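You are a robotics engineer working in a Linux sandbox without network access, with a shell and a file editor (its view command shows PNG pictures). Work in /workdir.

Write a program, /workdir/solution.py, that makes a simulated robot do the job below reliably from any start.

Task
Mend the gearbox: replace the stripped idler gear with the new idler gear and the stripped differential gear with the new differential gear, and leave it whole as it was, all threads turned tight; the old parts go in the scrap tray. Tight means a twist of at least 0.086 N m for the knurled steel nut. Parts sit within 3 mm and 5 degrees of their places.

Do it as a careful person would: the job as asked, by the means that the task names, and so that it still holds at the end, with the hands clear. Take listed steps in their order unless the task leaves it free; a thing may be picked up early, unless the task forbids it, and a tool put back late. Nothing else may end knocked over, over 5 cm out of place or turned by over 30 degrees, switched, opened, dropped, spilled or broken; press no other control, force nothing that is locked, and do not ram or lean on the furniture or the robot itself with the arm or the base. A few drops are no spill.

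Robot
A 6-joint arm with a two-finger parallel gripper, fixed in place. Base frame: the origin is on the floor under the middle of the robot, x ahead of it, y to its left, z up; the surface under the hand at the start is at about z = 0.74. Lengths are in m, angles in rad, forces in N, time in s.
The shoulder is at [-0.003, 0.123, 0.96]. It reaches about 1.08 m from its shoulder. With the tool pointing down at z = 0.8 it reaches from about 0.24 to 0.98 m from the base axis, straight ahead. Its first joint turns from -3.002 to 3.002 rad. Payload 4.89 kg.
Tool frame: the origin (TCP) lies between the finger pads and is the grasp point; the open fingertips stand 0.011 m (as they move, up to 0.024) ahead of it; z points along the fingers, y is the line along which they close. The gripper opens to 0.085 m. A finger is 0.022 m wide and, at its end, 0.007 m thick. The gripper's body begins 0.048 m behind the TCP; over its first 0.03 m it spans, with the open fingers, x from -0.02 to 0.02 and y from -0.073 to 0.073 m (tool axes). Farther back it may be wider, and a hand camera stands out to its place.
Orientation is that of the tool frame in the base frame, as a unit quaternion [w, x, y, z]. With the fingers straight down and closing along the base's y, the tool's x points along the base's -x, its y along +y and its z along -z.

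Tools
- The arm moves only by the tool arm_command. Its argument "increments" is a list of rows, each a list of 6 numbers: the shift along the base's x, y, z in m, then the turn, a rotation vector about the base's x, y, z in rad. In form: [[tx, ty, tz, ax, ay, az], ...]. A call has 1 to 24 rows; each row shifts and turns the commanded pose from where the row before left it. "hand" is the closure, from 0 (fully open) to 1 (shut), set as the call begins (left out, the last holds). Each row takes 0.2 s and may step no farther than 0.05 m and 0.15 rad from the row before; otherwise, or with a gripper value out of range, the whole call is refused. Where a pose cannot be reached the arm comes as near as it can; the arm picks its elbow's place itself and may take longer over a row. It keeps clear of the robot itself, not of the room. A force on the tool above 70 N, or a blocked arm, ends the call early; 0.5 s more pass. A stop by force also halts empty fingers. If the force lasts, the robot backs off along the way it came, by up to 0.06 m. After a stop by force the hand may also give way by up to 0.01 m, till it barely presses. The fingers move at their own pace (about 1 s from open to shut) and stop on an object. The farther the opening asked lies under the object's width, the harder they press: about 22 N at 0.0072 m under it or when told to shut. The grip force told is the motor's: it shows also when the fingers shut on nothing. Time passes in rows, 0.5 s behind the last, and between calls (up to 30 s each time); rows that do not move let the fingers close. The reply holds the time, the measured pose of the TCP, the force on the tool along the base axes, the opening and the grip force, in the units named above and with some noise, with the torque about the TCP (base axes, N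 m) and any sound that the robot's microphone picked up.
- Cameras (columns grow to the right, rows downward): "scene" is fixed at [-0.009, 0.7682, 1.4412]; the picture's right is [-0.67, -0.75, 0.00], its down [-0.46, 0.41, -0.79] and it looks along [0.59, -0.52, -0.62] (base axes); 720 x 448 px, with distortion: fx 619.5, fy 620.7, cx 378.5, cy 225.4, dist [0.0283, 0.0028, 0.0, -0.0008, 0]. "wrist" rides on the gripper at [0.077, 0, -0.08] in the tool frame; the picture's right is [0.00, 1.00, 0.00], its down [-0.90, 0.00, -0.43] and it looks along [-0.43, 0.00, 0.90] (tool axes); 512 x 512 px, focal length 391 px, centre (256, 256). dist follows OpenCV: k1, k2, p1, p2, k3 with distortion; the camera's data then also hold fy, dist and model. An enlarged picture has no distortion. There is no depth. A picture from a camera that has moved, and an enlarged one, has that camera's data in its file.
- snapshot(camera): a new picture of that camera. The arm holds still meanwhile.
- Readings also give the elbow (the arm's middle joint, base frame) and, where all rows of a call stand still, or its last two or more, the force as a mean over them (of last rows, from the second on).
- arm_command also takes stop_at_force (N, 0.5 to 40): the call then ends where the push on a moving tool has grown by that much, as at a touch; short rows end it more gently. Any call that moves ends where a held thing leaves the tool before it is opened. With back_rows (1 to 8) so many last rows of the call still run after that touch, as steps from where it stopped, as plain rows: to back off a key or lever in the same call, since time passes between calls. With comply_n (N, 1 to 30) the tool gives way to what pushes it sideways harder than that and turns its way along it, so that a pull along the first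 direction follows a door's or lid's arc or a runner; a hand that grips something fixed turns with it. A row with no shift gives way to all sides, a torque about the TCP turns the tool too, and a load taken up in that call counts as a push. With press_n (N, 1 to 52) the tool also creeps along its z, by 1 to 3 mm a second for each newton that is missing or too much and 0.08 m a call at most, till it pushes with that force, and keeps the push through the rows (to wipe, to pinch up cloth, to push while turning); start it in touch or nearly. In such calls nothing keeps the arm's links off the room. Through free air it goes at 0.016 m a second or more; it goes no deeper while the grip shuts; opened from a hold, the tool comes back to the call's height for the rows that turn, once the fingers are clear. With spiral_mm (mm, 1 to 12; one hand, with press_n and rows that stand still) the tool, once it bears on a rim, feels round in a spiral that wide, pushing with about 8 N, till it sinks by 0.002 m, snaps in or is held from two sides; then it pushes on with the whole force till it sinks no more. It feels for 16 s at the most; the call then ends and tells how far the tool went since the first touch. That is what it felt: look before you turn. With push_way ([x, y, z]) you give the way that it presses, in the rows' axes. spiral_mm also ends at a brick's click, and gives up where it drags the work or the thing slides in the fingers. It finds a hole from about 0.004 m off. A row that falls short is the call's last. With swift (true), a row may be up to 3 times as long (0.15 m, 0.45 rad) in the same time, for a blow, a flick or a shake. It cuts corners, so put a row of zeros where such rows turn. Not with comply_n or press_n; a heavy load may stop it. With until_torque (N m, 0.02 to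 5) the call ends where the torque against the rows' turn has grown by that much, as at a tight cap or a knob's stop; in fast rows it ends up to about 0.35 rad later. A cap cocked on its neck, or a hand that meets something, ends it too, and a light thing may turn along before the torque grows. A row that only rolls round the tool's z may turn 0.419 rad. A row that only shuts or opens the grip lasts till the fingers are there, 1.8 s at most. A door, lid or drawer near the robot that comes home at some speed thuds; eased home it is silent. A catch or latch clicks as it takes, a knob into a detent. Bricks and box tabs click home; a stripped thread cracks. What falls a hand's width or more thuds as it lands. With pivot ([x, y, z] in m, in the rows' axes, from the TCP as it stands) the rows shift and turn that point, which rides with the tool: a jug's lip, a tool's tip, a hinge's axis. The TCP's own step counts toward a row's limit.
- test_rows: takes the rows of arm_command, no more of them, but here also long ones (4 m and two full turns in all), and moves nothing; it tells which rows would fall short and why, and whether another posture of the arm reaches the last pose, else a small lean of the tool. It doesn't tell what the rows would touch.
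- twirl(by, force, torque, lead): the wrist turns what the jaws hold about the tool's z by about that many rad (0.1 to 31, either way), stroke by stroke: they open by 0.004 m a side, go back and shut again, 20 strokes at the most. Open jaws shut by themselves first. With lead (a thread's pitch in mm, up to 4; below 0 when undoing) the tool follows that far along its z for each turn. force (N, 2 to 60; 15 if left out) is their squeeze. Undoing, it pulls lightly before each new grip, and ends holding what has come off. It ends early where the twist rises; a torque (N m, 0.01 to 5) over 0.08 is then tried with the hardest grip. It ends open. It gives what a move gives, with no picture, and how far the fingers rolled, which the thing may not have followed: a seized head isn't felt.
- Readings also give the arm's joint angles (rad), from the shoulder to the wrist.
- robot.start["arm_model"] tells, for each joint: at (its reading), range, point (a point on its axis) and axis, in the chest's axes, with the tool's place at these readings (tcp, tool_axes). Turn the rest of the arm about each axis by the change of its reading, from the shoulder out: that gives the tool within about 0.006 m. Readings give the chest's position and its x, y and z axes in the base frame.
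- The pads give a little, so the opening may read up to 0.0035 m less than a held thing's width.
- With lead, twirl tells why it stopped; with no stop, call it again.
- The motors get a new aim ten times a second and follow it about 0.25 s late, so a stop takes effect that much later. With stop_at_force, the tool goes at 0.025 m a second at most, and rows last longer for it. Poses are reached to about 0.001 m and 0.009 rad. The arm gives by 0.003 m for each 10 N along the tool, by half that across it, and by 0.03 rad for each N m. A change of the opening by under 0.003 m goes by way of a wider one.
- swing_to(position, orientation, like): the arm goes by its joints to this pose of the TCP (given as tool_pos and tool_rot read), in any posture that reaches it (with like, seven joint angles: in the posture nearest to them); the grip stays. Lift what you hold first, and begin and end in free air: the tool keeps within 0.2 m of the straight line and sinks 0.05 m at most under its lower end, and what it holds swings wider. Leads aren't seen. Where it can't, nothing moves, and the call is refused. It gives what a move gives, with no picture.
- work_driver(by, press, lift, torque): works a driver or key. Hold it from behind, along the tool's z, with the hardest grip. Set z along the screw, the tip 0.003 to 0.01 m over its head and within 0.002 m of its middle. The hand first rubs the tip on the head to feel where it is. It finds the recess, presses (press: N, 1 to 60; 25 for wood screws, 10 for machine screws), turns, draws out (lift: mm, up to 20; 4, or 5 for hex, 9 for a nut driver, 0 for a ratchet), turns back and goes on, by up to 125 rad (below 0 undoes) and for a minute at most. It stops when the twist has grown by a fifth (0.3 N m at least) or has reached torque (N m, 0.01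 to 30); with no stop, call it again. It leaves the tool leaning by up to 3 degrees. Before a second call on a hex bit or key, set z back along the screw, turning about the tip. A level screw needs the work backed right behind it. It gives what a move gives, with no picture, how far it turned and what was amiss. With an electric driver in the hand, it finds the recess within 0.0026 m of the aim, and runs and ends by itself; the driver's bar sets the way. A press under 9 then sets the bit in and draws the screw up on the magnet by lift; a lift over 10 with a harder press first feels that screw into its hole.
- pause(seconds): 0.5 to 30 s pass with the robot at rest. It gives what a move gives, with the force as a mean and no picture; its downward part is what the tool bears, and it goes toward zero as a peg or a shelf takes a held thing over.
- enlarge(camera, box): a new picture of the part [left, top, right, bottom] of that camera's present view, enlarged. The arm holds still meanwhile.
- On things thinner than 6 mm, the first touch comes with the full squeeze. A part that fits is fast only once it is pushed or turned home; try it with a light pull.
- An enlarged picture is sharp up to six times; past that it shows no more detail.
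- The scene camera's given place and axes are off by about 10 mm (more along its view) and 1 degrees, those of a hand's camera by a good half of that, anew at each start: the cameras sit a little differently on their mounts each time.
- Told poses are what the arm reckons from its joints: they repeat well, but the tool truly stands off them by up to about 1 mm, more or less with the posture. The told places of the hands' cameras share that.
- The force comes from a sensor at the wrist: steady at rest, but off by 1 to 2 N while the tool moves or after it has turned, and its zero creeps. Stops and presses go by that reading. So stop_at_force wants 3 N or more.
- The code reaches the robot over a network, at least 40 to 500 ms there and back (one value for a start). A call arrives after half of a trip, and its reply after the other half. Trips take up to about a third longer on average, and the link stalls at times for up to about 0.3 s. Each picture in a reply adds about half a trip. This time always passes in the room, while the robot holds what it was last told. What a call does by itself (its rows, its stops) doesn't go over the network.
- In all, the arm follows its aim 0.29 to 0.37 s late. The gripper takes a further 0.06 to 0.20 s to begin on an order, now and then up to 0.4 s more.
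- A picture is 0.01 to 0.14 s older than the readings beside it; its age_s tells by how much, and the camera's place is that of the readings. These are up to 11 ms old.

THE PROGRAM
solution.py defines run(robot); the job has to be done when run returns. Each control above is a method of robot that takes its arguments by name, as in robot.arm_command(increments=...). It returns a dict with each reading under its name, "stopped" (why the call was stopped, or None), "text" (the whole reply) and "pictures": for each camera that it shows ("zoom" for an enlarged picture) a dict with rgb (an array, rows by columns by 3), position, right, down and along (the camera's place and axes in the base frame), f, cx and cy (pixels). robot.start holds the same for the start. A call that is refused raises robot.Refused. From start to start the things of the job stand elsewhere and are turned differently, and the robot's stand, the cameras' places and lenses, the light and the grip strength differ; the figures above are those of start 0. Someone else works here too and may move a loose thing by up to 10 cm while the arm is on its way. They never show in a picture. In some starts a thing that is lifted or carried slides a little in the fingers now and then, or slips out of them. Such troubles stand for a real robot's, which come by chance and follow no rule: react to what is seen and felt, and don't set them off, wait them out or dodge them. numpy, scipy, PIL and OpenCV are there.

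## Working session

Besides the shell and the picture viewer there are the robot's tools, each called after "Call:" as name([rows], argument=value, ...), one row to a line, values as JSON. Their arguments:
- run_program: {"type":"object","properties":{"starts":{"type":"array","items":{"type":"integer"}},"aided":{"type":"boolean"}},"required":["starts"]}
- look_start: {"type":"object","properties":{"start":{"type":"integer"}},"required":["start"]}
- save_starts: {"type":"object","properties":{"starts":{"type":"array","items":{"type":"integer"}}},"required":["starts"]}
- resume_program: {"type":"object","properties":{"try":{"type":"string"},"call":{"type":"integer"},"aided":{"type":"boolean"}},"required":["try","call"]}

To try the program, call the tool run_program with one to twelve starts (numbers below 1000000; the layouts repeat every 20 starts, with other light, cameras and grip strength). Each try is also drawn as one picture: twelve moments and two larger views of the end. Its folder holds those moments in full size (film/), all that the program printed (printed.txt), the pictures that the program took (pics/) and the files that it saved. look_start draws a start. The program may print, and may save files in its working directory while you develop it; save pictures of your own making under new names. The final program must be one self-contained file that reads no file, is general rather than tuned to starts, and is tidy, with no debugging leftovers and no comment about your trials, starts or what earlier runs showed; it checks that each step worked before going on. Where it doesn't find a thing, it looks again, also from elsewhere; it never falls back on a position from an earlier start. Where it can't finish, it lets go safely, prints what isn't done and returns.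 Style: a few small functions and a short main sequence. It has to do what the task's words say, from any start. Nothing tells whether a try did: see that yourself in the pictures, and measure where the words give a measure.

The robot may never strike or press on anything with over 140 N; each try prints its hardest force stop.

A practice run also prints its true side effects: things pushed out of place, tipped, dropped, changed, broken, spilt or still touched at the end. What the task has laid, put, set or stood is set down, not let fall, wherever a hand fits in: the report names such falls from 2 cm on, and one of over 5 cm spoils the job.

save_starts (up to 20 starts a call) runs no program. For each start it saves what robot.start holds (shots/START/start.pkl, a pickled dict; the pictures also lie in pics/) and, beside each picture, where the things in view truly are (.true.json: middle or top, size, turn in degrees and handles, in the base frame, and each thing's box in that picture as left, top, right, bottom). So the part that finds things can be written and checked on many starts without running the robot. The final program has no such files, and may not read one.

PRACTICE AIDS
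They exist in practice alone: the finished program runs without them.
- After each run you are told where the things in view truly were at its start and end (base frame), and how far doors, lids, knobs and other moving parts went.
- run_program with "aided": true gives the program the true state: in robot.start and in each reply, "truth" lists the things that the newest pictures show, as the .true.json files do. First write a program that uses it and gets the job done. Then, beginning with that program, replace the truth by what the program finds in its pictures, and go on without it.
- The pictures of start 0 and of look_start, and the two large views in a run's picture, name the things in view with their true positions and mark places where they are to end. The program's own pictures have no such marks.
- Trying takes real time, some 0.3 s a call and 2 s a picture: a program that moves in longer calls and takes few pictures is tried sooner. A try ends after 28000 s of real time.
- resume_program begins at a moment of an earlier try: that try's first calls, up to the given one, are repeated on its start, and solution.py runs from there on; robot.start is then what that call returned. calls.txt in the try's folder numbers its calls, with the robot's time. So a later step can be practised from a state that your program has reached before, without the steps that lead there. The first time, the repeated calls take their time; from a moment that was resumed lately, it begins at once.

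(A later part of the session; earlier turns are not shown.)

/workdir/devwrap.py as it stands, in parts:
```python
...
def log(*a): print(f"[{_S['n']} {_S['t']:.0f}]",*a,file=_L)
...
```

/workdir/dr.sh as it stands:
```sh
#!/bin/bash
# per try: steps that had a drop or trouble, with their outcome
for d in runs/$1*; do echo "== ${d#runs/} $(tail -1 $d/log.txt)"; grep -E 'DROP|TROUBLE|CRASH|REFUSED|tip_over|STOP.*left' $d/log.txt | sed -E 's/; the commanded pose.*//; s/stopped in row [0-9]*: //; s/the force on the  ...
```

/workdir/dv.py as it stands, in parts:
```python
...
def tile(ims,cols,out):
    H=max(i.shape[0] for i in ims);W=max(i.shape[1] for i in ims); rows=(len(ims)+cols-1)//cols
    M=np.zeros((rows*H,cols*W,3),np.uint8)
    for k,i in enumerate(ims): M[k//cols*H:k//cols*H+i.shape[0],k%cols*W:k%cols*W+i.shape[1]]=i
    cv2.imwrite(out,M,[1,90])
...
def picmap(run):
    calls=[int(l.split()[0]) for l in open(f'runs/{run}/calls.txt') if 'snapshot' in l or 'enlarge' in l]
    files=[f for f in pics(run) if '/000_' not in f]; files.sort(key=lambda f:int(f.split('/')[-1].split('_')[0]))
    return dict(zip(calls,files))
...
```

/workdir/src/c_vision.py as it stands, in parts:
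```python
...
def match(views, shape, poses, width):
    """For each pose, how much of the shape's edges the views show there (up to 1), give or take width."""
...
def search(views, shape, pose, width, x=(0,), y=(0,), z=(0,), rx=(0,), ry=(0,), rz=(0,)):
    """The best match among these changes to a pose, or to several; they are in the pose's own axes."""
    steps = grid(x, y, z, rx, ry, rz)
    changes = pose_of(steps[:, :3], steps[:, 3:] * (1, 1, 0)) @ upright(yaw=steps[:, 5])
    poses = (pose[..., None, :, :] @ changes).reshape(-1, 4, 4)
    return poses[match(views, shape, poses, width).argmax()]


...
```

```bash
cd /workdir && ./dr.sh 023 | head -330
```

```text
== 023_start0 [726 1488] END 0 unreachable tests cpu 71
[289 644] DROP cover (95.0 13.4 100.7 y89.8 l0.3)
[339 741] DROP cover (-0.3 13.4 81.4 y90.1 l0.0)
[341 745] TROUBLE the cover is not in the hand
[389 837] DROP cover (96.4 13.0 81.6 y89.8 l0.3)
[438 933] DROP cover (0.1 13.7 54.9 y90.0 l0.5)
[440 937] TROUBLE the cover is not in the hand
[487 1031] DROP cover (99.5 13.9 46.9 y90.2 l0.6)
[537 1128] DROP cover (0.0 13.9 76.0 y90.1 l0.2)
[539 1133] TROUBLE the cover is not in the hand
[585 1222] DROP cover (100.5 14.3 32.1 y90.1 l0.0)
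[635 1316] DROP cover (0.4 14.0 50.2 y89.8 l0.3)
[638 1323] TROUBLE the cover does not come free
[686 1412] DROP cover (93.8 14.2 100.3 y89.6 l0.5)
== 023_start10 [932 1750] END 0 unreachable tests cpu 304
[243 554]   . 4 {} (270.6 739.4 851.0 y135.0 l0.7) F [-0.2, -0.3, 0.3] Tz 0.02 gap 0.0 17.9 STOP the held thing left the tool
[243 554] TROUBLE the hand was stopped: the held thing left the tool
[452 908] TROUBLE the cover was not found
   (x2 more)
[932 1750] CRASH Traceback (most recent call last):
== 023_start12 [797 1666] END 0 unreachable tests cpu 441
[275 550] DROP stripped idler gear (0.2 14.9 101.9 y85.2 l0.1)
[342 659] DROP stripped differential gear (6.5 4.4 115.8 y87.7 l0.2)
[411 789] DROP new idler gear (14.5 -184.9 102.2 y86.5 l0.1)
[480 921] DROP new differential gear (-0.0 -24.2 111.2 y87.9 l0.3)
[506 973]   . 5 {} (643.2 93.5 864.9 y87.4 l0.3) F [-0.3, 0.2, -0.5] Tz -0.01 gap 0.0 36.1 STOP the held thing left the tool
[506 973] DROP new differential gear (-0.3 -24.2 116.0 y87.4 l0.3)
[550 1062] DROP new idler gear (47.6 -93.0 104.6 y89.2 l0.5)
[577 1117] DROP new idler gear (32.8 -61.4 102.6 y94.1 l0.2)
[667 1290] DROP new differential gear (7.6 -48.0 116.2 y87.9 l0.2)
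[775 1622] > tip_over
[797 1666] CRASH Traceback (most recent call last):
== 023_start13 [736 1335] END 1 unreachable tests cpu 440
[132 230] DROP spur gear (7.1 -14.1 99.9 y89.1 l0.3)
[229 365] DROP spur gear's nut (-1.0 -95.7 104.1 y92.3 l0.4)
[298 487] DROP spur gear's nut (-0.8 11.8 102.5 y101.8 l0.3)
[444 897] DROP spur gear (-0.6 37.6 90.3 y89.9 l0.4)
[446 900] TROUBLE the spur gear is not in the hand
[491 973] DROP spur gear (1.2 10.0 100.2 y90.2 l0.6)
[624 1168] TROUBLE the spur gear was not found
[736 1335] CRASH Traceback (most recent call last):
== 023_start15 [432 990] END 0 unreachable tests cpu 440
[127 227] DROP spur gear (18.7 -104.3 97.1 y88.7 l0.3)
[238 398] DROP spur gear's nut (0.3 -70.3 101.7 y89.2 l0.3)
[432 990] CRASH Traceback (most recent call last):
== 023_start16 [782 1474] END 0 unreachable tests cpu 224
[166 336] DROP cover's nut (12.1 -100.1 100.5 y90.6 l0.7)
[194 410] > tip_over
   (x2 more)
[314 649] DROP cover's nut (0.1 -66.3 73.8 y104.5 l0.2)
[316 652] TROUBLE the cover's nut is not in the hand
[369 750] DROP spur gear (-12.6 -104.4 97.6 y89.4 l0.0)
[420 832] DROP spur gear (0.2 37.7 94.7 y89.9 l0.3)
[467 905] DROP cover's nut (51.7 -200.3 31.9 y85.8 l0.3)
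[470 910] TROUBLE the cover's nut does not come free
[489 942]   . 6 {} (303.7 622.2 852.2 y133.8 l0.7) F [0.2, 0.1, -0.7] Tz -0.01 gap 0.0 30.5 STOP the held thing left the tool
[489 942] TROUBLE the hand was stopped: the held thing left the tool
[515 1004] > tip_over
   (x2 more)
[634 1233] DROP cover's nut (-0.2 -66.0 62.8 y104.2 l0.5)
[673 1295] DROP spur gear (-20.1 -200.0 44.5 y90.5 l0.5)
[748 1417] DROP spur gear (0.2 37.8 93.1 y90.0 l0.1)
[750 1420] TROUBLE the spur gear is not in the hand
== 023_start18 [737 1488] END 0 unreachable tests cpu 255
[196 412] DROP cover's nut (0.3 -96.5 101.8 y88.4 l0.1)
[236 531] > tip_over
[300 658] DROP cover's nut (-0.4 -66.8 66.5 y99.5 l0.4)
[339 727] DROP spur gear (29.5 -181.4 26.3 y87.9 l0.3)
[341 730]   . 1 {'hand': 1.0} (188.1 -676.8 782.4 y-1.9 l0.3) F [-1.0, -3.6, 9.1] Tz 0.01 gap 0.014 9.0 STOP the held thing left t
[341 730] TROUBLE the spur gear is not in the hand
[391 822] DROP spur gear (-0.6 38.1 99.7 y90.4 l0.3)
[583 1190] DROP cover's nut (-21.2 -120.4 88.5 y89.9 l0.3)
[642 1305] DROP cover's nut (-0.1 -66.0 73.5 y99.8 l0.3)
[644 1308] TROUBLE the cover's nut is not in the hand
[697 1415] DROP spur gear (30.3 -179.4 26.9 y90.3 l0.2)
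[699 1419]   . 1 {'hand': 1.0} (190.3 -675.9 783.0 y0.5 l0.8) F [0.4, 3.7, 7.7] Tz 0.01 gap 0.0 2.3 STOP the held thing left the t
[699 1419] TROUBLE the spur gear is not in the hand
== 023_start3 [439 820] END 0 unreachable tests cpu 41
[276 568] DROP cover (22.1 20.2 101.3 y89.9 l0.7)
[336 662] TROUBLE the cover does not lie right in the hand
   (x3 more)
== 023_start4 [956 1757] END 2 unreachable tests cpu 406
[276 579] DROP cover (20.9 14.1 101.7 y90.3 l0.1)
[538 1024] TROUBLE the cover was not found
   (x1 more)
[956 1757] CRASH Traceback (most recent call last):
== 023_start5 [486 912] END 0 unreachable tests cpu 63
[275 571] DROP cover (23.1 13.4 102.6 y90.2 l0.3)
[334 668] TROUBLE the cover does not lie right in the hand
   (x2 more)
[418 799] TROUBLE the cover is not in the hand
[476 894] TROUBLE the cover does not lie right in the hand
== 023_start7 [787 1627] END 0 unreachable tests cpu 444
[276 556] DROP stripped idler gear (-0.6 15.3 81.3 y85.7 l0.3)
[331 641] DROP stripped differential gear (-0.6 -24.2 66.7 y88.0 l0.2)
[333 644] TROUBLE the stripped differential gear is not in the hand
[386 729] DROP new idler gear (8.5 -7.2 103.9 y95.0 l0.4)
[440 827] DROP new differential gear (-36.1 -271.1 46.6 y88.9 l0.5)
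[488 912] DROP new differential gear (0.0 -23.5 71.3 y88.1 l0.2)
[490 915] TROUBLE the new differential gear is not in the hand
[533 996] DROP new idler gear (20.5 -69.3 103.4 y87.0 l0.4)
[583 1085] DROP new idler gear (-1.1 14.5 98.2 y89.5 l0.2)
[614 1147] DROP new differential gear (18.3 -67.4 114.6 y89.0 l0.0)
[787 1627] CRASH Traceback (most recent call last):
== 023_start9 [772 1496] END 0 unreachable tests cpu 274
[276 548] DROP stripped idler gear (0.2 14.7 55.9 y85.3 l0.3)
[278 552] TROUBLE the stripped idler gear is not in the hand
[332 638] DROP stripped differential gear (-0.0 -24.1 73.3 y87.4 l0.2)
[387 723] DROP new idler gear (43.8 6.6 103.0 y112.6 l0.1)
[459 862] DROP new differential gear (-81.5 39.3 106.0 y91.3 l0.1)
[509 951] DROP new differential gear (0.2 -24.0 71.7 y87.7 l0.4)
[511 954] TROUBLE the new differential gear is not in the hand
[553 1034] DROP new idler gear (-0.2 14.8 82.8 y85.6 l0.2)
[605 1126] DROP new idler gear (-0.7 15.2 94.6 y95.1 l0.1)
[635 1186] DROP new differential gear (-7.1 -51.5 115.6 y87.4 l0.1)
[663 1267] > tip_over
[730 1404] DROP new differential gear (-12.8 -79.7 115.5 y88.5 l0.4)
```

```bash
cd /workdir && grep -v '^\[[0-9 ]*\]   \. ' runs/023_start3/log.txt | awk '{n=substr($1,2)+0; if(n>=270&&n<=370)print}' | cut -c1-210 | grep -v ' T \(knurled\|scrap\|gearbox \(board\|leaflet\|case\)\|idler\|diff\|spur\|stripped\)'
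```

```text
[272 563] > insert
[276 568] DROP cover (22.1 20.2 101.3 y89.9 l0.7)
[278 571] TROUBLE the hand was stopped: let go on purpose
[278 571] > recover
[280 574] > find_case
[282 578]    T gearbox cover [0.378, -0.696, 0.758] yaw -169.0 tilt 180
[282 578]  CASE 282 0.54 (369.9 -593.7 748.8 y-89.9 l0.0)
[282 578] > find cover
[288 584]  FIT none cover [285, 288] 0.7s
[297 595]  FIT COVER cover [294, 297] 0.38 (378.0 -695.6 767.0 y-78.9 l0.3) moved (2.7 -4.0 0.2 y-3.9 l0.3) err [-0.0, 0.5, 0.0] true yaw -169.0 tilt 180 3.6s
[303 604]  FIT COVER cover [300, 303] 0.07 (330.7 -696.4 767.2 y81.4 l0.3) moved (0.3 -5.6 0.4 y-1.1 l0.3) err [-47.3, -0.4, 0.2] true yaw -169.0 tilt 180 2.6s
[309 612]  FIT COVER cover [306, 309] 0.01 (401.4 -691.5 788.7 y-93.9 l9.7) moved (3.6 -27.7 21.9 y-3.9 l9.7) err [21.9, 4.4, 21.8] true yaw -169.0 tilt 180 2.1s
[315 622]  FIT COVER cover [312, 315] 0.37 (377.8 -695.7 766.5 y-78.9 l0.3) moved (2.8 -4.2 -0.3 y-3.9 l0.3) err [-0.2, 0.3, -0.5] true yaw -169.0 tilt 180 2.9s
[322 637]  FIT COVER cover [319, 322] 0.41 (377.7 -695.4 767.1 y-78.7 l0.7) moved (2.5 -4.2 0.3 y-3.7 l0.7) err [-0.3, 0.7, 0.1] true yaw -169.0 tilt 180 3.3s
[322 637]  OFFSET cover (101.7 7.7 -13.7 y11.1 l0.0)
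[322 637] > pick_up cover
[329 654] > insert
[335 662] > see_grip
[336 662]    T gearbox cover [0.37, -0.594, 0.827] yaw 180.0 tilt 180
[336 662]  FIT held cover [336] 0.21 (370.2 -594.1 835.5 y-90.9 l0.9) slid (-0.1 -0.0 -0.5 y-0.8 l0.8) err [0.3, -0.2, -0.5] true yaw 180.0 tilt 180 0.1s
[336 662] TROUBLE the cover does not lie right in the hand
[336 662] > recover
[338 664] > lay_down
[342 672] > let_go
[343 674] > find_case
[347 679]    T gearbox cover [0.4, -0.693, 0.758] yaw -180.0 tilt 180
[347 679]  CASE 347 0.54 (369.7 -593.5 748.8 y-89.9 l0.0)
[347 679] > find cover
[353 686]  FIT COVER cover [350, 353] 0.38 (400.0 -693.2 766.6 y-89.8 l0.3) moved (-0.1 -0.0 -0.9 y-0.2 l0.5) err [-0.1, -0.2, -0.4] true yaw -180.0 tilt 180 0.7s
[353 686]  OFFSET cover (99.8 30.1 -14.2 y0.1 l0.0)
[353 686] > pick_up cover
[360 701] > insert
[366 710] > see_grip
[367 710]    T gearbox cover [0.369, -0.594, 0.828] yaw -180.0 tilt 180
[367 710]  FIT held cover [367] 0.19 (369.3 -593.9 837.0 y-89.5 l0.5) slid (-0.0 -0.3 0.3 y0.3 l0.2) err [0.4, 0.1, 0.0] true yaw -180.0 tilt 180 0.1s
[367 710] TROUBLE the cover does not lie right in the hand
[367 710] > recover
[369 712] > lay_down
```

```bash
cd /workdir && grep -v '^\[[0-9 ]*\]   \. ' runs/023_start10/log.txt | awk '{n=substr($1,2)+0; if(n>=236&&n<=330)print}' | cut -c1-210 | grep -v ' T \(knurled\|scrap\|gearbox \(board\|leaflet\|case\)\|idler\|diff\|spur\|stripped\)'; echo;  grep -v '^\[[0-9 ]*\]   \. ' runs/023_start4/log.txt | awk '{n=substr($1,2)+0; if(n>=270&&n<=360)print}' | cut -c1-210 | grep -v ' T \(knurled\|scrap\|gearbox \(board\|leaflet\|case\)\|idler\|diff\|spur\|stripped\)'; cat dv.py
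```

```text
[241 550] > lay_down
[243 554] TROUBLE the hand was stopped: stopped in row 4: the held thing left the tool; the commanded pose is now the measured one
[243 554] > recover
[245 557] > find cover
[248 560]    T gearbox cover [0.217, 0.734, 0.785] yaw -55.0 tilt 120
[251 564]  FIT none cover [248, 251] 1.2s
[263 580]  FIT COVER cover [260, 263] -0.02 (201.1 761.6 753.2 y-128.2 l47.0) moved (-15.7 -8.9 -33.3 y-0.7 l47.0) err [-22.1, 25.3, -37.9] true yaw -55.0 tilt 120 3.8s
[269 591]  FIT COVER cover [266, 269] -0.07 (186.0 750.2 783.0 y-124.0 l21.8) moved (12.0 -15.2 16.5 y3.5 l21.8) err [-32.4, 13.1, -10.4] true yaw -55.0 tilt 120 3.0s
[275 600]  FIT COVER cover [272, 275] -0.01 (210.9 743.1 768.3 y50.2 l44.8) moved (-4.6 39.9 1.8 y-2.3 l44.8) err [-12.5, 9.4, -23.1] true yaw -55.0 tilt 120 3.0s
[281 610]  FIT COVER cover [278, 281] -0.00 (223.6 730.0 757.3 y-128.6 l43.9) moved (-4.3 28.3 -29.2 y-1.1 l43.9) err [1.3, -7.3, -34.2] true yaw -55.0 tilt 120 3.6s
[288 627]  FIT COVER cover [285, 288] -0.02 (209.5 742.5 752.7 y-128.4 l42.5) moved (-5.6 9.5 -33.8 y-0.9 l42.5) err [-13.1, 6.1, -39.0] true yaw -55.0 tilt 120 3.4s
[297 641]  FIT COVER cover [294, 297] -0.03 (221.4 732.1 758.2 y-136.8 l9.3) moved (4.4 7.5 -8.3 y-1.8 l9.3) err [4.1, -0.5, -35.7] true yaw -55.0 tilt 120 3.6s
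[303 651]  FIT COVER cover [300, 303] 0.01 (220.2 732.6 754.3 y-131.7 l46.2) moved (4.9 6.3 -12.2 y3.3 l46.2) err [-2.2, -4.9, -36.9] true yaw -55.0 tilt 120 3.6s
[310 668]  FIT COVER cover [307, 310] 0.01 (206.1 743.4 746.2 y-129.3 l45.6) moved (7.2 -11.3 -20.3 y5.7 l45.6) err [-17.0, 7.5, -45.1] true yaw -55.0 tilt 120 4.0s
[319 683]  FIT COVER cover [316, 319] -0.02 (215.4 737.9 780.2 y40.6 l33.1) moved (-9.3 20.6 13.7 y10.6 l33.1) err [-5.6, 1.0, -12.3] true yaw -55.0 tilt 120 3.6s
[325 693]  FIT COVER cover [322, 325] 0.00 (203.8 747.2 770.0 y32.3 l44.7) moved (-0.4 29.5 -16.5 y2.3 l44.7) err [-18.2, 9.4, -21.4] true yaw -55.0 tilt 120 4.7s

[272 574] > insert
[276 579] DROP cover (20.9 14.1 101.7 y90.3 l0.1)
[278 582] TROUBLE the hand was stopped: let go on purpose
[278 582] > recover
[280 585] > find_case
[282 588]    T gearbox cover [0.179, 0.705, 0.779] yaw -44.0 tilt 39
[282 588]  CASE 282 0.35 (158.1 681.2 748.4 y45.0 l0.0)
[282 588] > find cover
[288 595]  FIT COVER cover [285, 288] 0.01 (181.4 707.1 767.6 y53.4 l16.7) moved (35.3 1.6 -26.8 y8.5 l16.7) err [-0.2, 2.0, -20.0] true yaw -44.0 tilt 39 3.7s
[297 610]  FIT COVER cover [294, 297] 0.09 (179.4 706.0 782.0 y39.7 l18.1) moved (-5.2 -1.5 15.6 y-5.3 l18.1) err [-1.4, -1.1, -5.5] true yaw -44.0 tilt 39 3.6s
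[303 619]  FIT COVER cover [300, 303] 0.08 (179.8 705.9 773.9 y46.3 l0.7) moved (7.4 -4.6 -12.5 y1.3 l0.7) err [0.8, 0.8, -14.1] true yaw -44.0 tilt 39 4.5s
[309 629]  FIT COVER cover [306, 309] 0.08 (178.7 704.6 786.0 y39.0 l18.9) moved (13.8 -12.2 -20.4 y-13.5 l18.9) err [-2.2, -2.6, -1.5] true yaw -44.0 tilt 39 3.9s
[315 639]  FIT COVER cover [312, 315] 0.08 (180.3 705.3 780.9 y45.1 l16.5) moved (-5.1 20.0 14.5 y0.1 l16.5) err [-0.4, -1.7, -6.7] true yaw -44.0 tilt 39 3.5s
[321 648]  FIT COVER cover [318, 321] 0.14 (180.8 705.0 767.9 y44.3 l1.2) moved (-4.9 -3.2 1.5 y-0.7 l1.2) err [1.7, -0.0, -20.1] true yaw -44.0 tilt 39 3.8s
[328 665]  FIT COVER cover [325, 328] 0.11 (177.2 710.1 770.7 y45.3 l17.6) moved (-3.9 3.0 4.3 y0.3 l17.6) err [-3.9, 3.4, -16.9] true yaw -44.0 tilt 39 4.0s
[337 679]  FIT COVER cover [334, 337] 0.08 (180.4 705.2 780.3 y44.9 l15.8) moved (-5.1 -2.0 13.9 y-0.1 l15.8) err [-0.2, -1.7, -7.4] true yaw -44.0 tilt 39 4.1s
[343 689]  FIT COVER cover [340, 343] 0.09 (180.6 705.6 771.3 y50.2 l14.9) moved (7.7 -4.6 -15.1 y5.2 l14.9) err [-0.5, 1.4, -16.4] true yaw -44.0 tilt 39 5.1s
[349 700]  FIT COVER cover [346, 349] 0.00 (160.7 714.2 788.1 y-152.3 l36.3) moved (-15.9 -3.8 -38.3 y-9.8 l36.3) err [-21.5, 5.0, 1.9] true yaw -44.0 tilt 39 3.4s
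[355 710]  FIT COVER cover [352, 355] 0.01 (164.6 715.7 774.6 y-151.1 l34.2) moved (-7.1 -3.7 -31.8 y-8.6 l34.2) err [-17.9, 7.0, -11.9] true yaw -44.0 tilt 39 3.8s
import json,glob,pickle,sys
from core import *
np.set_printoptions(precision=4,suppress=True,linewidth=200)
def load(path):
    d=json.load(open(path[:-4]+'.json')); d={k:(np.array(v) if isinstance(v,list) else v) for k,v in d.items()}
    d['rgb']=cv2.imread(path)[...,::-1].copy(); return d
def pics(run): return sorted(glob.glob(f'runs/{run}/pics/*.png'))
def truth(s):
    T={}
    for c in('scene','wrist'):
        for t in json.load(open(f'shots/{s%20}/pics/000_{c}.true.json'))['things']: T[t['name']]=t
    return T
def box0(s):
    c=truth(s)['gearbox cover']; return pose_of([*c['centre'][:2],.749],[0,0,np.radians(c['yaw']+90)])
def draw(view,items,k=2,gamma=.75):
    im=cv2.resize((255*(view.rgb/255)**gamma).astype(np.uint8)[...,::-1],None,fx=k,fy=k,interpolation=cv2.INTER_CUBIC)
    for shape,pose,col in items:
        px,n=view.trace(shape,pose); ok=view.inside(px)
        for p,m,o in zip(px,n,ok):
            if not o: continue
            p=(p+.5)*k-.5; t=m[::-1]*(-1,1)*1.2
            cv2.line(im,tuple(((p-t)*16).astype(int).tolist()),tuple(((p+t)*16).astype(int).tolist()),col,1,cv2.LINE_AA,4)
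    return im
def tile(ims,cols,out):
    H=max(i.shape[0] for i in ims);W=max(i.shape[1] for i in ims); rows=(len(ims)+cols-1)//cols
    M=np.zeros((rows*H,cols*W,3),np.uint8)
    for k,i in enumerate(ims): M[k//cols*H:k//cols*H+i.shape[0],k%cols*W:k%cols*W+i.shape[1]]=i
    cv2.imwrite(out,M,[1,90])
def ortho(view,pose,z,half,res,centre=(0,0),grid=10,gamma=.6):
    gx,gy=np.meshgrid(np.arange(-half[0],half[0]+1e-9,res)+centre[0],np.arange(-half[1],half[1]+1e-9,res)+centre[1],indexing='ij')
    uv=view.project(carry(pose,np.stack([gx,gy,0*gx+z],-1)*MM)).astype(np.float32)
    im=(255*(np.clip(cv2.remap(view.rgb,uv,None,cv2.INTER_CUBIC),0,255)/255)**gamma).astype(np.uint8)[...,::-1].copy()
    if grid:
        for x in np.arange(-300,300,grid):
            for y in np.arange(-300,300,grid):
                i,j=round((x-centre[0]+half[0])/res),round((y-centre[1]+half[1])/res)
                if 0<=i<im.shape[0] and 0<=j<im.shape[1]: cv2.drawMarker(im,(j,i),(0,255,0) if x and y else (0,0,255),0,5)
    return im
def picmap(run):
    calls=[int(l.split()[0]) for l in open(f'runs/{run}/calls.txt') if 'snapshot' in l or 'enlarge' in l]
    files=[f for f in pics(run) if '/000_' not in f]; files.sort(key=lambda f:int(f.split('/')[-1].split('_')[0]))
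    return dict(zip(calls,files))
def recs(run): return pickle.load(open(f'runs/{run}/rec.pkl','rb'))
```

```bash
cd /workdir && cat > t40.py <<'E'
from dv import *
ims=[]
for run,calls in (('023_start10',(248,251,260)),('023_start4',(282,285,288)),('023_start3',(282,294,297))):
    pm=picmap(run)
    for c in calls:
        im=cv2.imread(pm[c]); im=(255*(im/255)**.7).astype(np.uint8); ims.append(cv2.resize(im,(512,512)))
tile(ims,3,'v/a.jpg')
E
python t40.py
```

```text
(no output)
```

View /workdir/v/a.jpg

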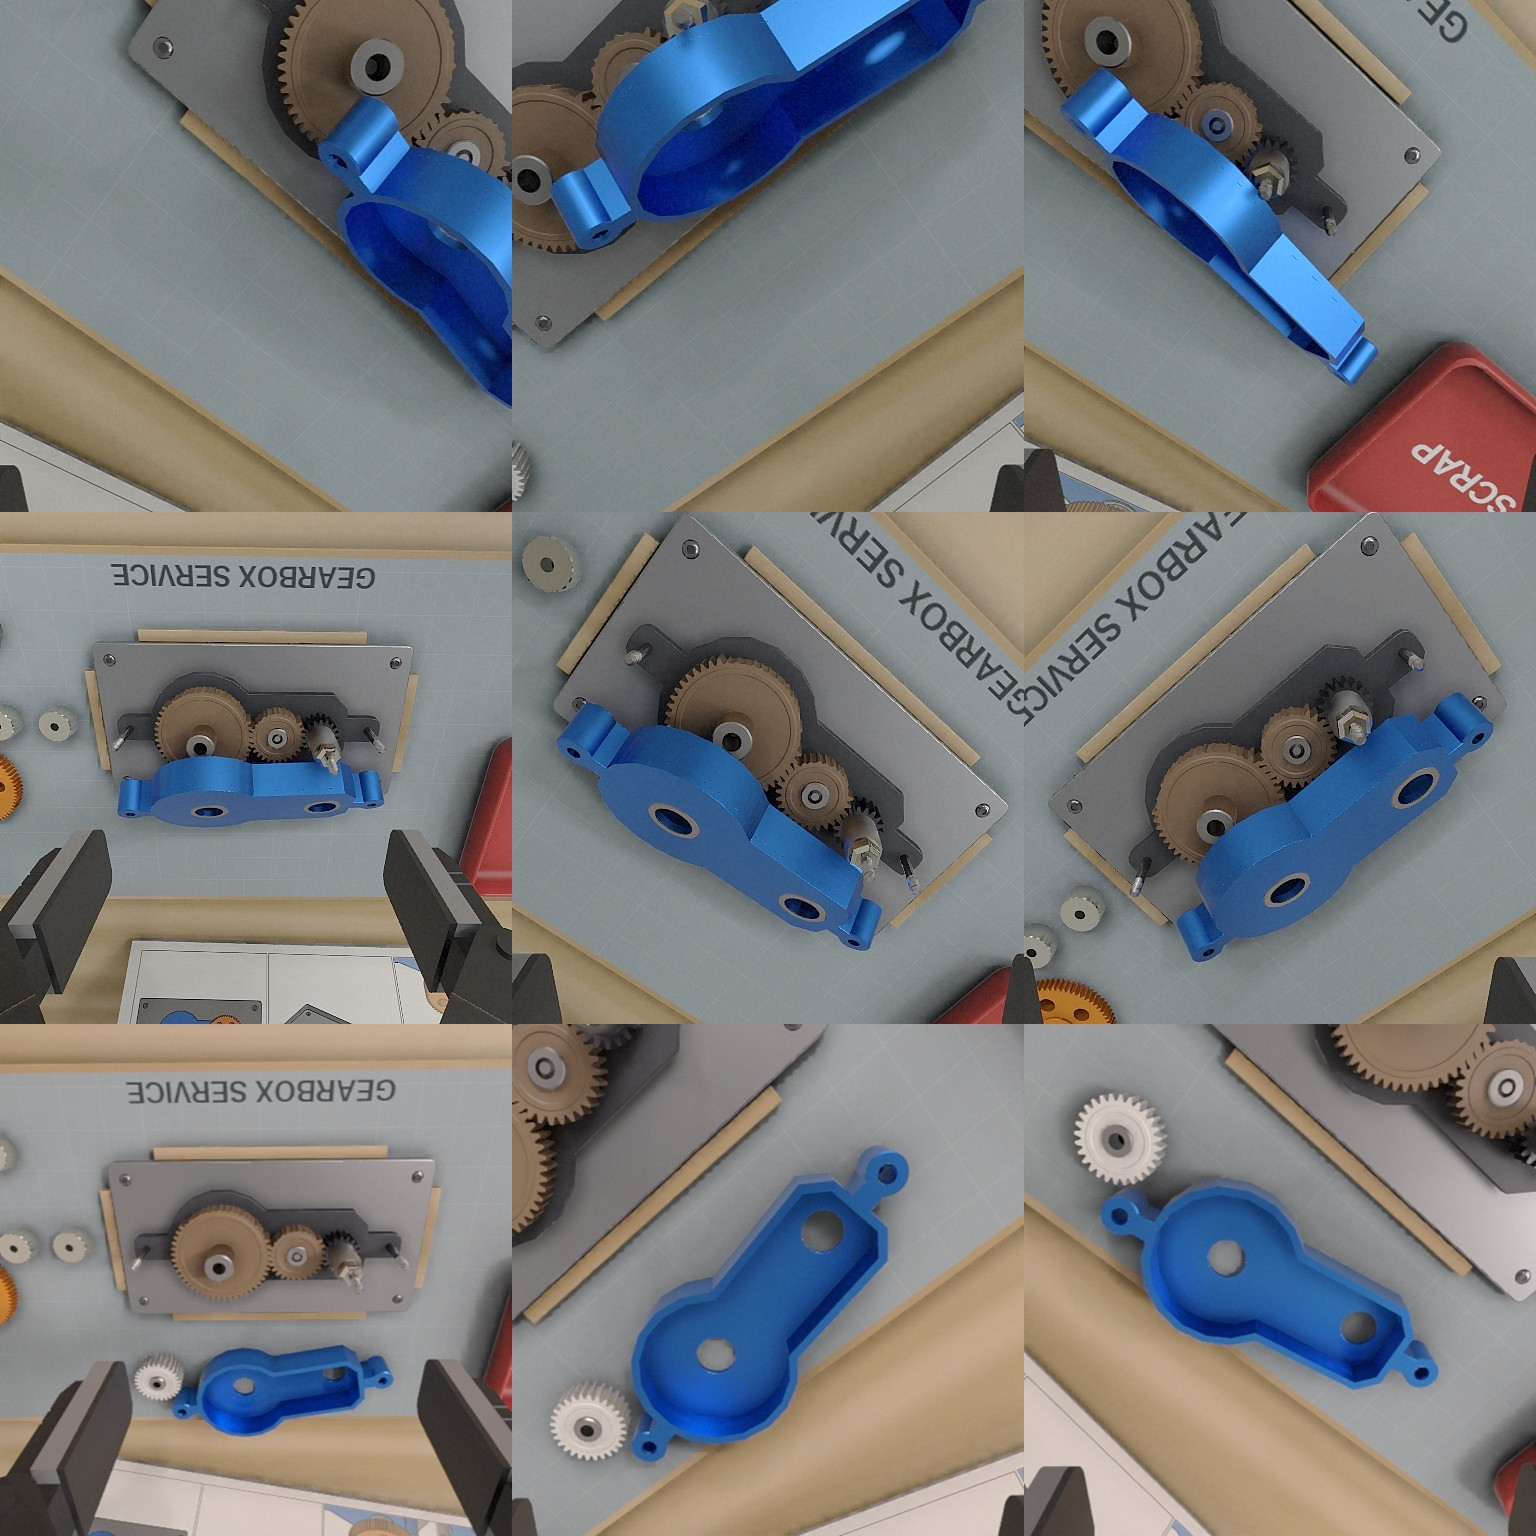

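```bash
cd /workdir && cat > fl.sh <<'E'
#!/bin/bash
# fl.sh run from to name : fits and steps, with the truth of one thing only
grep -v '^\[[0-9 ]*\]   \. ' runs/$1/log.txt | awk -v a=$2 -v b=$3 -v nm="$4" '{n=substr($1,2)+0; if(n>=a&&n<=b){ if($3=="T"){ if(index($0,"T " nm))print } else print}}' | sed -E 's/ moved \([^)]*\)//; s/ true yaw/ ty/' | cut -c1-${5:-170}
E
chmod +x fl.sh; ./fl.sh 023_start13 488 545 spur; echo; ./fl.sh 023_start15 236 432 "knurled" | grep -v "FIT NUT.upsets\[1\].* 0\.[012]" | head -50
```

```text
[489 970] > insert
[491 973] DROP spur gear (1.2 10.0 100.2 y90.2 l0.6)
[493 976] TROUBLE the hand was stopped: let go on purpose
[493 976] > recover
[495 979] > find_case
[497 982]    T spur gear [0.335, -0.645, 0.803] yaw -112.0 tilt 44
[497 982]  CASE 497 0.51 (318.7 -643.8 749.3 y-89.8 l0.0)
[497 982] > find spur gear
[503 988]  FIT SPUR spur gear [500, 503] 0.33 (331.6 -645.4 806.1 y-91.5 l43.9) err [0.1, -0.2, -0.5] ty -112.0 tilt 44 1.7s
[503 988]  FIT SPUR.upsets[0] spur gear [500, 503] 0.29 (331.8 -645.4 806.3 y-90.9 l48.2) err [0.5, 0.0, -0.0] ty -112.0 tilt 44 1.7s
[512 998]  FIT SPUR spur gear [509, 512] 0.35 (331.5 -645.2 806.7 y28.5 l44.1) err [-0.0, 0.1, 0.1] ty -112.0 tilt 44 3.7s
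[512 998]  FIT SPUR.upsets[0] spur gear [509, 512] 0.31 (331.7 -645.2 806.6 y28.9 l47.8) err [0.4, 0.2, 0.2] ty -112.0 tilt 44 3.7s
[518 1007]  FIT SPUR spur gear [515, 518] 0.34 (331.7 -645.4 806.6 y28.3 l43.9) err [0.1, -0.2, 0.0] ty -112.0 tilt 44 3.8s
[518 1007]  FIT SPUR.upsets[0] spur gear [515, 518] 0.27 (331.9 -645.1 806.6 y31.4 l49.8) err [0.7, 0.5, 0.4] ty -112.0 tilt 44 3.8s
[524 1015]  FIT SPUR spur gear [521, 524] -0.06 (337.2 -667.8 771.2 y-12.7 l32.0) err [4.1, -24.6, -36.0] ty -112.0 tilt 44 2.3s
[524 1015]  FIT SPUR.upsets[0] spur gear [521, 524] -0.06 (338.3 -668.8 767.9 y-12.2 l22.3) err [4.6, -25.2, -39.7] ty -112.0 tilt 44 2.3s
[530 1022]  FIT SPUR spur gear [527, 530] 0.34 (331.5 -645.3 806.3 y28.5 l44.1) err [-0.0, -0.0, -0.3] ty -112.0 tilt 44 2.1s
[530 1022]  FIT SPUR.upsets[0] spur gear [527, 530] 0.32 (331.7 -645.2 806.3 y29.0 l47.8) err [0.3, 0.2, -0.1] ty -112.0 tilt 44 2.1s
[536 1032]  FIT none spur gear [533, 536] 1.6s
[543 1045]  FIT SPUR spur gear [540, 543] 0.30 (331.7 -645.1 806.0 y28.5 l43.7) err [0.2, 0.2, -0.6] ty -112.0 tilt 44 5.5s
[543 1045]  FIT SPUR.upsets[0] spur gear [540, 543] 0.25 (331.8 -645.0 805.9 y29.0 l47.9) err [0.5, 0.3, -0.4] ty -112.0 tilt 44 5.5s

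[238 398] DROP spur gear's nut (0.3 -70.3 101.7 y89.2 l0.3)
[240 400] TROUBLE the hand was stopped: let go on purpose
[240 400] > recover
[242 403] > find_case
[244 407]    T knurled steel nut [0.206, 0.633, 0.799] yaw 144.0 tilt 0
[244 407]  CASE 244 0.44 (159.0 678.9 749.0 y45.0 l0.0)
[244 407] > find spur gear's nut
[259 435]  FIT NUT.upsets[1] spur gear's nut [256, 259] 0.32 (78.8 638.9 768.3 y46.9 l2.5) err [-32.9, -87.8, -27.7] ty -45.0 tilt 0 16.4s
[259 435]  FIT NUT spur gear's nut [256, 259] 0.27 (89.7 637.6 748.5 y45.0 l19.1) err [-24.0, -90.5, -44.2] ty -45.0 tilt 0 16.4s
[259 435]  FIT NUT.upsets[0] spur gear's nut [256, 259] 0.23 (90.4 637.1 746.7 y44.9 l16.8) err [-23.1, -90.8, -46.1] ty -45.0 tilt 0 16.4s
[265 457]  FIT NUT spur gear's nut [262, 265] 0.20 (112.9 613.8 749.1 y46.6 l25.3) err [-95.6, -20.9, -43.4] ty -45.0 tilt 0 17.2s
[265 457]  FIT NUT.upsets[0] spur gear's nut [262, 265] 0.18 (129.4 597.2 748.2 y44.6 l13.1) err [-77.8, -37.5, -44.6] ty -45.0 tilt 0 17.2s
[271 480]  FIT NUT spur gear's nut [268, 271] 0.17 (70.9 852.2 753.1 y0.3 l15.1) err [-41.7, 123.8, -39.7] ty -45.0 tilt 0 7.9s
[271 480]  FIT NUT.upsets[0] spur gear's nut [268, 271] 0.16 (71.1 852.5 752.9 y0.1 l16.9) err [-41.8, 123.9, -39.8] ty -45.0 tilt 0 7.9s
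[277 493]  FIT NUT.upsets[0] spur gear's nut [274, 277] 0.20 (237.0 651.6 757.0 y165.0 l1.0) err [31.1, 17.7, -36.0] ty -45.0 tilt 0 15.2s
[277 493]  FIT NUT spur gear's nut [274, 277] 0.18 (237.5 651.3 758.4 y165.1 l20.8) err [31.2, 19.5, -34.2] ty -45.0 tilt 0 15.2s
[283 514]  FIT NUT spur gear's nut [280, 283] 0.20 (86.0 640.9 747.4 y45.3 l17.2) err [-25.3, -84.4, -45.4] ty -45.0 tilt 0 14.7s
[283 514]  FIT NUT.upsets[0] spur gear's nut [280, 283] 0.20 (85.6 640.8 749.5 y44.0 l27.2) err [-26.8, -89.0, -42.8] ty -45.0 tilt 0 14.7s
[290 540]  FIT NUT spur gear's nut [287, 290] 0.20 (97.8 630.9 746.4 y45.7 l14.9) err [-15.5, -97.1, -46.4] ty -45.0 tilt 0 15.4s
[290 540]  FIT NUT.upsets[0] spur gear's nut [287, 290] 0.18 (89.0 637.8 747.4 y44.4 l17.3) err [-24.0, -90.6, -45.3] ty -45.0 tilt 0 15.4s
[299 571]  FIT NUT spur gear's nut [296, 299] 0.18 (110.7 616.4 749.9 y44.7 l16.1) err [-95.9, -19.1, -42.8] ty -45.0 tilt 0 17.9s
[299 571]  FIT NUT.upsets[0] spur gear's nut [296, 299] 0.13 (116.7 618.6 748.8 y44.6 l28.4) err [-91.1, -13.2, -43.4] ty -45.0 tilt 0 17.9s
[305 595]  FIT NUT spur gear's nut [302, 305] 0.17 (71.0 852.6 753.5 y0.1 l16.6) err [-42.0, 124.3, -39.3] ty -45.0 tilt 0 8.2s
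[311 608]  FIT NUT.upsets[1] spur gear's nut [308, 311] 0.32 (79.3 637.8 769.8 y44.9 l2.0) err [-32.5, -89.0, -26.2] ty -45.0 tilt 0 14.3s
[311 608]  FIT NUT spur gear's nut [308, 311] 0.28 (89.7 637.3 749.0 y45.0 l20.6) err [-24.1, -90.8, -43.6] ty -45.0 tilt 0 14.3s
[311 608]  FIT NUT.upsets[0] spur gear's nut [308, 311] 0.25 (99.5 632.2 749.2 y44.5 l24.6) err [-14.7, -95.9, -43.2] ty -45.0 tilt 0 14.3s
[317 627]  FIT NUT.upsets[0] spur gear's nut [314, 317] 0.23 (64.2 663.3 747.2 y41.3 l31.3) err [-50.9, -63.7, -44.9] ty -45.0 tilt 0 14.9s
[317 627]  FIT NUT spur gear's nut [314, 317] 0.20 (62.6 662.6 750.1 y40.9 l27.9) err [-52.2, -64.1, -42.2] ty -45.0 tilt 0 14.9s
[323 647]  FIT NUT.upsets[0] spur gear's nut [320, 323] 0.19 (111.7 616.2 748.1 y45.7 l12.3) err [-95.2, -18.7, -44.8] ty -45.0 tilt 0 18.0s
[323 647]  FIT NUT spur gear's nut [320, 323] 0.17 (111.6 613.3 745.8 y46.9 l28.0) err [-93.8, -18.0, -46.5] ty -45.0 tilt 0 18.0s
[330 677]  FIT NUT spur gear's nut [327, 330] 0.19 (100.9 626.6 753.0 y46.5 l26.7) err [-8.6, -99.4, -39.4] ty -45.0 tilt 0 17.0s
[330 677]  FIT NUT.upsets[0] spur gear's nut [327, 330] 0.18 (100.4 626.4 754.9 y44.2 l25.7) err [-9.1, -101.0, -37.5] ty -45.0 tilt 0 17.0s
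[339 710]  FIT NUT.upsets[1] spur gear's nut [336, 339] 0.33 (115.7 600.5 771.0 y44.1 l2.5) err [-90.0, -33.2, -25.0] ty -45.0 tilt 0 14.4s
[339 710]  FIT NUT spur gear's nut [336, 339] 0.20 (111.4 615.8 747.1 y44.7 l23.4) err [-94.7, -20.5, -45.4] ty -45.0 tilt 0 14.4s
[339 710]  FIT NUT.upsets[0] spur gear's nut [336, 339] 0.17 (143.4 583.1 756.4 y42.0 l36.1) err [-63.8, -54.2, -35.4] ty -45.0 tilt 0 14.4s
[345 729]  FIT NUT spur gear's nut [342, 345] 0.20 (62.9 662.5 751.5 y135.7 l28.7) err [-51.9, -65.0, -40.8] ty -45.0 tilt 0 14.8s
[345 729]  FIT NUT.upsets[0] spur gear's nut [342, 345] 0.20 (63.8 662.6 749.8 y135.9 l26.4) err [-50.8, -64.8, -42.6] ty -45.0 tilt 0 14.8s
[351 749]  FIT NUT.upsets[1] spur gear's nut [348, 351] 0.32 (138.0 577.8 771.3 y45.4 l2.6) err [-67.7, -55.9, -24.7] ty -45.0 tilt 0 17.4s
[351 749]  FIT NUT spur gear's nut [348, 351] 0.22 (124.8 600.8 750.3 y44.9 l21.3) err [-82.9, -34.4, -42.3] ty -45.0 tilt 0 17.4s
[351 749]  FIT NUT.upsets[0] spur gear's nut [348, 351] 0.20 (140.3 586.3 749.0 y45.2 l18.6) err [-67.2, -48.8, -43.7] ty -45.0 tilt 0 17.4s
[357 772]  FIT NUT.upsets[1] spur gear's nut [354, 357] 0.32 (98.3 630.7 741.7 y45.1 l0.9) err [-13.6, -96.2, -54.3] ty -45.0 tilt 0 14.4s
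[357 772]  FIT NUT spur gear's nut [354, 357] 0.22 (86.5 641.7 746.7 y44.3 l16.0) err [-27.0, -85.9, -46.1] ty -45.0 tilt 0 14.4s
[357 772]  FIT NUT.upsets[0] spur gear's nut [354, 357] 0.20 (86.7 634.0 765.0 y45.3 l32.8) err [-26.8, -95.9, -27.0] ty -45.0 tilt 0 14.4s
[363 791]  FIT NUT spur gear's nut [360, 363] 0.22 (112.0 615.8 746.1 y46.3 l41.5) err [-90.8, -15.7, -45.4] ty -45.0 tilt 0 15.6s
[363 791]  FIT NUT.upsets[0] spur gear's nut [360, 363] 0.18 (112.0 615.5 745.1 y46.0 l41.5) err [-90.8, -16.1, -46.4] ty -45.0 tilt 0 15.6s
[370 818]  FIT NUT spur gear's nut [367, 370] 0.20 (125.0 600.1 752.4 y42.0 l22.3) err [-82.8, -35.3, -40.1] ty -45.0 tilt 0 15.3s
[370 818]  FIT NUT.upsets[0] spur gear's nut [367, 370] 0.19 (124.6 599.9 751.0 y43.6 l14.6) err [-82.2, -35.4, -41.8] ty -45.0 tilt 0 15.3s
[379 849]  FIT NUT spur gear's nut [376, 379] 0.20 (70.6 854.5 750.4 y0.9 l26.9) err [-41.2, 124.8, -42.0] ty -45.0 tilt 0 6.2s
[379 849]  FIT NUT.upsets[0] spur gear's nut [376, 379] 0.19 (70.6 854.5 750.4 y0.9 l27.1) err [-41.2, 124.7, -41.9] ty -45.0 tilt 0 6.2s
[385 860]  FIT NUT spur gear's nut [382, 385] 0.31 (43.4 880.4 752.3 y-0.3 l14.1) err [-70.1, 153.5, -40.5] ty -45.0 tilt 0 6.0s
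```

```bash
cd /workdir && ./fl.sh 023_start7 612 680 diff | head -32; echo; ./fl.sh 023_start12 665 797 diff | grep -v "FIT.* -\?0\.[012]"| head -30
```

```text
[614 1147] DROP new differential gear (18.3 -67.4 114.6 y89.0 l0.0)
[616 1150] TROUBLE the hand was stopped: let go on purpose
[616 1150] > recover
[618 1152] > find_case
[620 1155]    T differential gear [0.234, -0.67, 0.764] yaw -161.0 tilt 137
[620 1155]  CASE 620 0.56 (320.1 -594.5 748.7 y-89.9 l0.0)
[620 1155] > find new differential gear
[626 1161]  FIT DIFF.upsets[1] new differential gear [623, 626] 0.15 (298.0 -612.5 800.0 y-63.2 l1.6) err [63.7, 58.1, 11.0] ty -161.0 tilt 137 20.4s
[626 1161]  FIT DIFF new differential gear [623, 626] 0.15 (296.0 -594.1 776.9 y-96.9 l20.4) err [59.9, 71.5, -0.3] ty -161.0 tilt 137 20.4s
[626 1161]  FIT DIFF.upsets[0] new differential gear [623, 626] 0.07 (285.8 -582.7 804.6 y-95.8 l5.6) err [50.7, 88.2, 26.7] ty -161.0 tilt 137 20.4s
[635 1200]  FIT DIFF.upsets[1] new differential gear [632, 635] 0.06 (262.2 -710.2 782.2 y119.9 l0.6) err [28.1, -40.0, -6.8] ty -161.0 tilt 137 8.3s
[635 1200]  FIT DIFF.upsets[0] new differential gear [632, 635] 0.06 (295.3 -719.0 782.7 y-0.3 l26.0) err [65.5, -44.5, 6.1] ty -161.0 tilt 137 8.3s
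[635 1200]  FIT DIFF new differential gear [632, 635] 0.03 (293.3 -718.4 784.3 y0.1 l0.4) err [59.2, -48.4, 6.3] ty -161.0 tilt 137 8.3s
[641 1214]  FIT none new differential gear [638, 641] 6.1s
[647 1225]  FIT none new differential gear [644, 647] 6.0s
[653 1236]  FIT none new differential gear [650, 653] 6.8s
[659 1248]  FIT DIFF.upsets[1] new differential gear [656, 659] 0.14 (281.1 -706.5 819.9 y-145.0 l0.2) err [47.0, -36.6, 30.9] ty -161.0 tilt 137 6.5s
[659 1248]  FIT DIFF.upsets[0] new differential gear [656, 659] 0.09 (273.3 -711.1 805.4 y2.2 l3.8) err [40.2, -41.1, 27.4] ty -161.0 tilt 137 6.5s
[659 1248]  FIT DIFF new differential gear [656, 659] 0.02 (276.3 -716.9 796.1 y-3.1 l0.1) err [42.3, -46.8, 18.1] ty -161.0 tilt 137 6.5s
[666 1266]  FIT DIFF.upsets[1] new differential gear [663, 666] 0.22 (292.8 -725.2 830.3 y97.7 l1.1) err [58.7, -54.7, 41.3] ty -161.0 tilt 137 7.6s
[666 1266]  FIT DIFF.upsets[0] new differential gear [663, 666] 0.03 (292.4 -725.1 800.2 y1.6 l1.2) err [58.6, -55.3, 22.2] ty -161.0 tilt 137 7.6s
[666 1266]  FIT DIFF new differential gear [663, 666] 0.03 (279.1 -723.7 797.9 y-2.3 l1.1) err [44.9, -53.9, 19.9] ty -161.0 tilt 137 7.6s
[675 1294]  FIT none new differential gear [672, 675] 6.9s

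[665 1287] > insert
[667 1290] DROP new differential gear (7.6 -48.0 116.2 y87.9 l0.2)
[669 1293] TROUBLE the hand was stopped: let go on purpose
[669 1293] > recover
[671 1295] > find_case
[673 1298]    T differential gear [0.74, 0.042, 0.764] yaw -40.0 tilt 139
[673 1298]  CASE 673 0.56 (643.5 117.7 748.9 y0.0 l0.0)
[673 1298] > find new differential gear
[719 1439]  FIT DIFF.upsets[1] new differential gear [716, 719] 0.33 (567.6 76.1 771.8 y-92.0 l0.7) err [-172.4, 34.4, -17.2] ty -40.0 tilt 139 10.2s
[728 1470]  FIT none new differential gear [725, 728] 7.0s
[734 1482]  FIT none new differential gear [731, 734] 5.9s
[752 1540]  FIT none new differential gear [749, 752] 8.7s
[768 1588]  FIT DIFF.upsets[0] new differential gear [765, 768] 0.58 (743.2 32.5 774.1 y3.3 l41.2) err [-0.1, -0.9, -0.5] ty -40.0 tilt 139 17.7s
[768 1588]  OFFSET new differential gear (102.4 -56.7 -16.8 y5.9 l41.2)
[768 1588] > pick_up new differential gear
[775 1622] > tip_over
[779 1629] > lay_down
[782 1635] > let_go
[785 1641] > find_case
[787 1644]    T differential gear [0.706, -0.068, 0.763] yaw 68.0 tilt 0
[787 1644]  CASE 787 0.54 (643.5 117.7 748.9 y0.0 l0.0)
[787 1644] > find new differential gear
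[797 1666] CRASH Traceback (most recent call last):
[797 1666] END 0 unreachable tests cpu 441
```

```bash
cd /workdir && cat > t41.py <<'E'
import glob,re
for d in sorted(glob.glob('runs/0*_start*')):
    try: L=open(d+'/log.txt').read().split('\n')
    except: continue
    name=None; forced=False; grip=None
    for i,l in enumerate(L):
        m=re.search(r'> pick_up (.*)',l)
        if m: name=m.group(1); forced=False; grip=None; trail=[]
        if 'DROP' in l and not any('left the tool' in x for x in L[i-1:i]): forced=True
        m=re.match(r'\[(\d+) (\d+)\]   \. (\d+) (\{.*?\}) \(([-\d.]+) ([-\d.]+) ([-\d.]+)',l)
        if m and name:
            p=[float(m.group(k)) for k in(5,6,7)]; t=int(m.group(2))
            if m.group(3)=='1' and "'hand': 1.0" in m.group(4) and 'left the tool' not in l: grip=(t,p); trail=[]
            elif grip: trail.append((t-grip[0],[round(a-b) for a,b in zip(p,grip[1])]))
            if 'left the tool' in l and not forced and grip:
                print(d[5:],name,trail[-3:]); forced=True
E
python t41.py
```

```text
015_start10 spur gear's nut [(3, [0, 0, 8]), (4, [0, 0, 36]), (5, [0, 1, 36])]
015_start12 spur gear [(7, [-21, -153, 32]), (8, [-30, -219, -7]), (12, [-30, -219, -29])]
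015_start16 cover's nut [(3, [0, 0, 36]), (5, [-98, 70, 76]), (6, [-98, 69, 76])]
015_start5 stripped differential gear [(3, [0, 0, 16]), (6, [0, 0, 63]), (8, [113, 66, 63])]
015_start7 cover's nut [(2, [0, 0, 8]), (3, [0, 0, 35]), (4, [0, 0, 35])]
015_start7 cover's nut [(4, [0, 0, 35]), (5, [20, 5, 75]), (6, [22, 6, 75])]
018_start10 new idler gear [(2, [0, 0, 8]), (4, [0, 0, 35]), (6, [-25, -28, 50])]
018_start10 spur gear's nut [(2, [0, 0, 8]), (5, [0, 0, 76])]
019_start1 stripped differential gear [(3, [0, 0, 17]), (6, [0, 0, 63]), (8, [47, 171, 62])]
020_start24 spur gear's nut [(2, [0, 0, 10]), (4, [0, 0, 16]), (7, [84, -84, 15])]
020_start26 cover's nut [(2, [0, 0, 10]), (3, [0, 0, 40]), (4, [0, 0, 40])]
020_start26 stripped differential gear [(3, [0, 0, 16])]
020_start26 cover [(5, [-5, 5, 74]), (6, [-30, 29, 76]), (8, [-101, 100, 76])]
020_start31 stripped idler gear [(4, [0, 0, 62]), (6, [79, -20, 62]), (7, [110, -28, 54])]
023_start10 cover [(8, [0, 0, 60]), (9, [0, 0, 63]), (12, [49, 49, 63])]
023_start12 new differential gear [(4, [0, 0, 19]), (5, [0, 0, 62]), (6, [0, 0, 62])]
023_start16 cover's nut [(2, [0, 0, 6]), (3, [0, 0, 36]), (6, [-103, 45, 76])]
```

```bash
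cd /workdir && cat > t42.py <<'E'
from dv import *
ims=[]
for run,calls in (('023_start7',(629,663,669)),('023_start12',(682,698,762)),('023_start15',(247,250,253)),('023_start13',(500,503,506))):
    pm=picmap(run)
    for c in calls:
        c=min(pm,key=lambda k:abs(k-c)); print(run,c,pm[c])
        im=cv2.imread(pm[c]); im=(255*(im/255)**.7).astype(np.uint8); ims.append(cv2.resize(im,(448,448)))
tile(ims,3,'v/a.jpg')
E
python t42.py; grep -n 'snapshot' runs/023_start12/calls.txt | awk '$1+0>660' | cut -c1-60 | tr '\n' ' '; ./fl.sh 023_start15 244 256 knurled
```

```text
023_start7 629 runs/023_start7/pics/685_wrist.png
023_start7 663 runs/023_start7/pics/721_zoom.png
023_start7 669 runs/023_start7/pics/727_wrist.png
023_start12 682 runs/023_start12/pics/740_wrist.png
023_start12 697 runs/023_start12/pics/756_zoom.png
023_start12 762 runs/023_start12/pics/823_wrist.png
023_start15 247 runs/023_start15/pics/284_zoom.png
023_start15 250 runs/023_start15/pics/287_zoom.png
023_start15 253 runs/023_start15/pics/291_wrist.png
023_start13 500 runs/023_start13/pics/551_zoom.png
023_start13 503 runs/023_start13/pics/554_zoom.png
023_start13 506 runs/023_start13/pics/557_wrist.png
673:673 1298.3 s snapshot 682:682 1323.2 s snapshot 722:722 1451.8 s snapshot 762:762 1570.4 s snapshot 787:787 1644.2 s snapshot 796:796 1665.9 s snapshot [244 407]    T knurled steel nut [0.206, 0.633, 0.799] yaw 144.0 tilt 0
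[244 407]  CASE 244 0.44 (159.0 678.9 749.0 y45.0 l0.0)
[244 407] > find spur gear's nut
[250 412]  FIT NUT.upsets[1] spur gear's nut [247, 250] 0.16 (164.7 700.1 799.8 y172.1 l0.2) err [52.7, -26.9, 3.8] ty -45.0 tilt 0 9.1s
```

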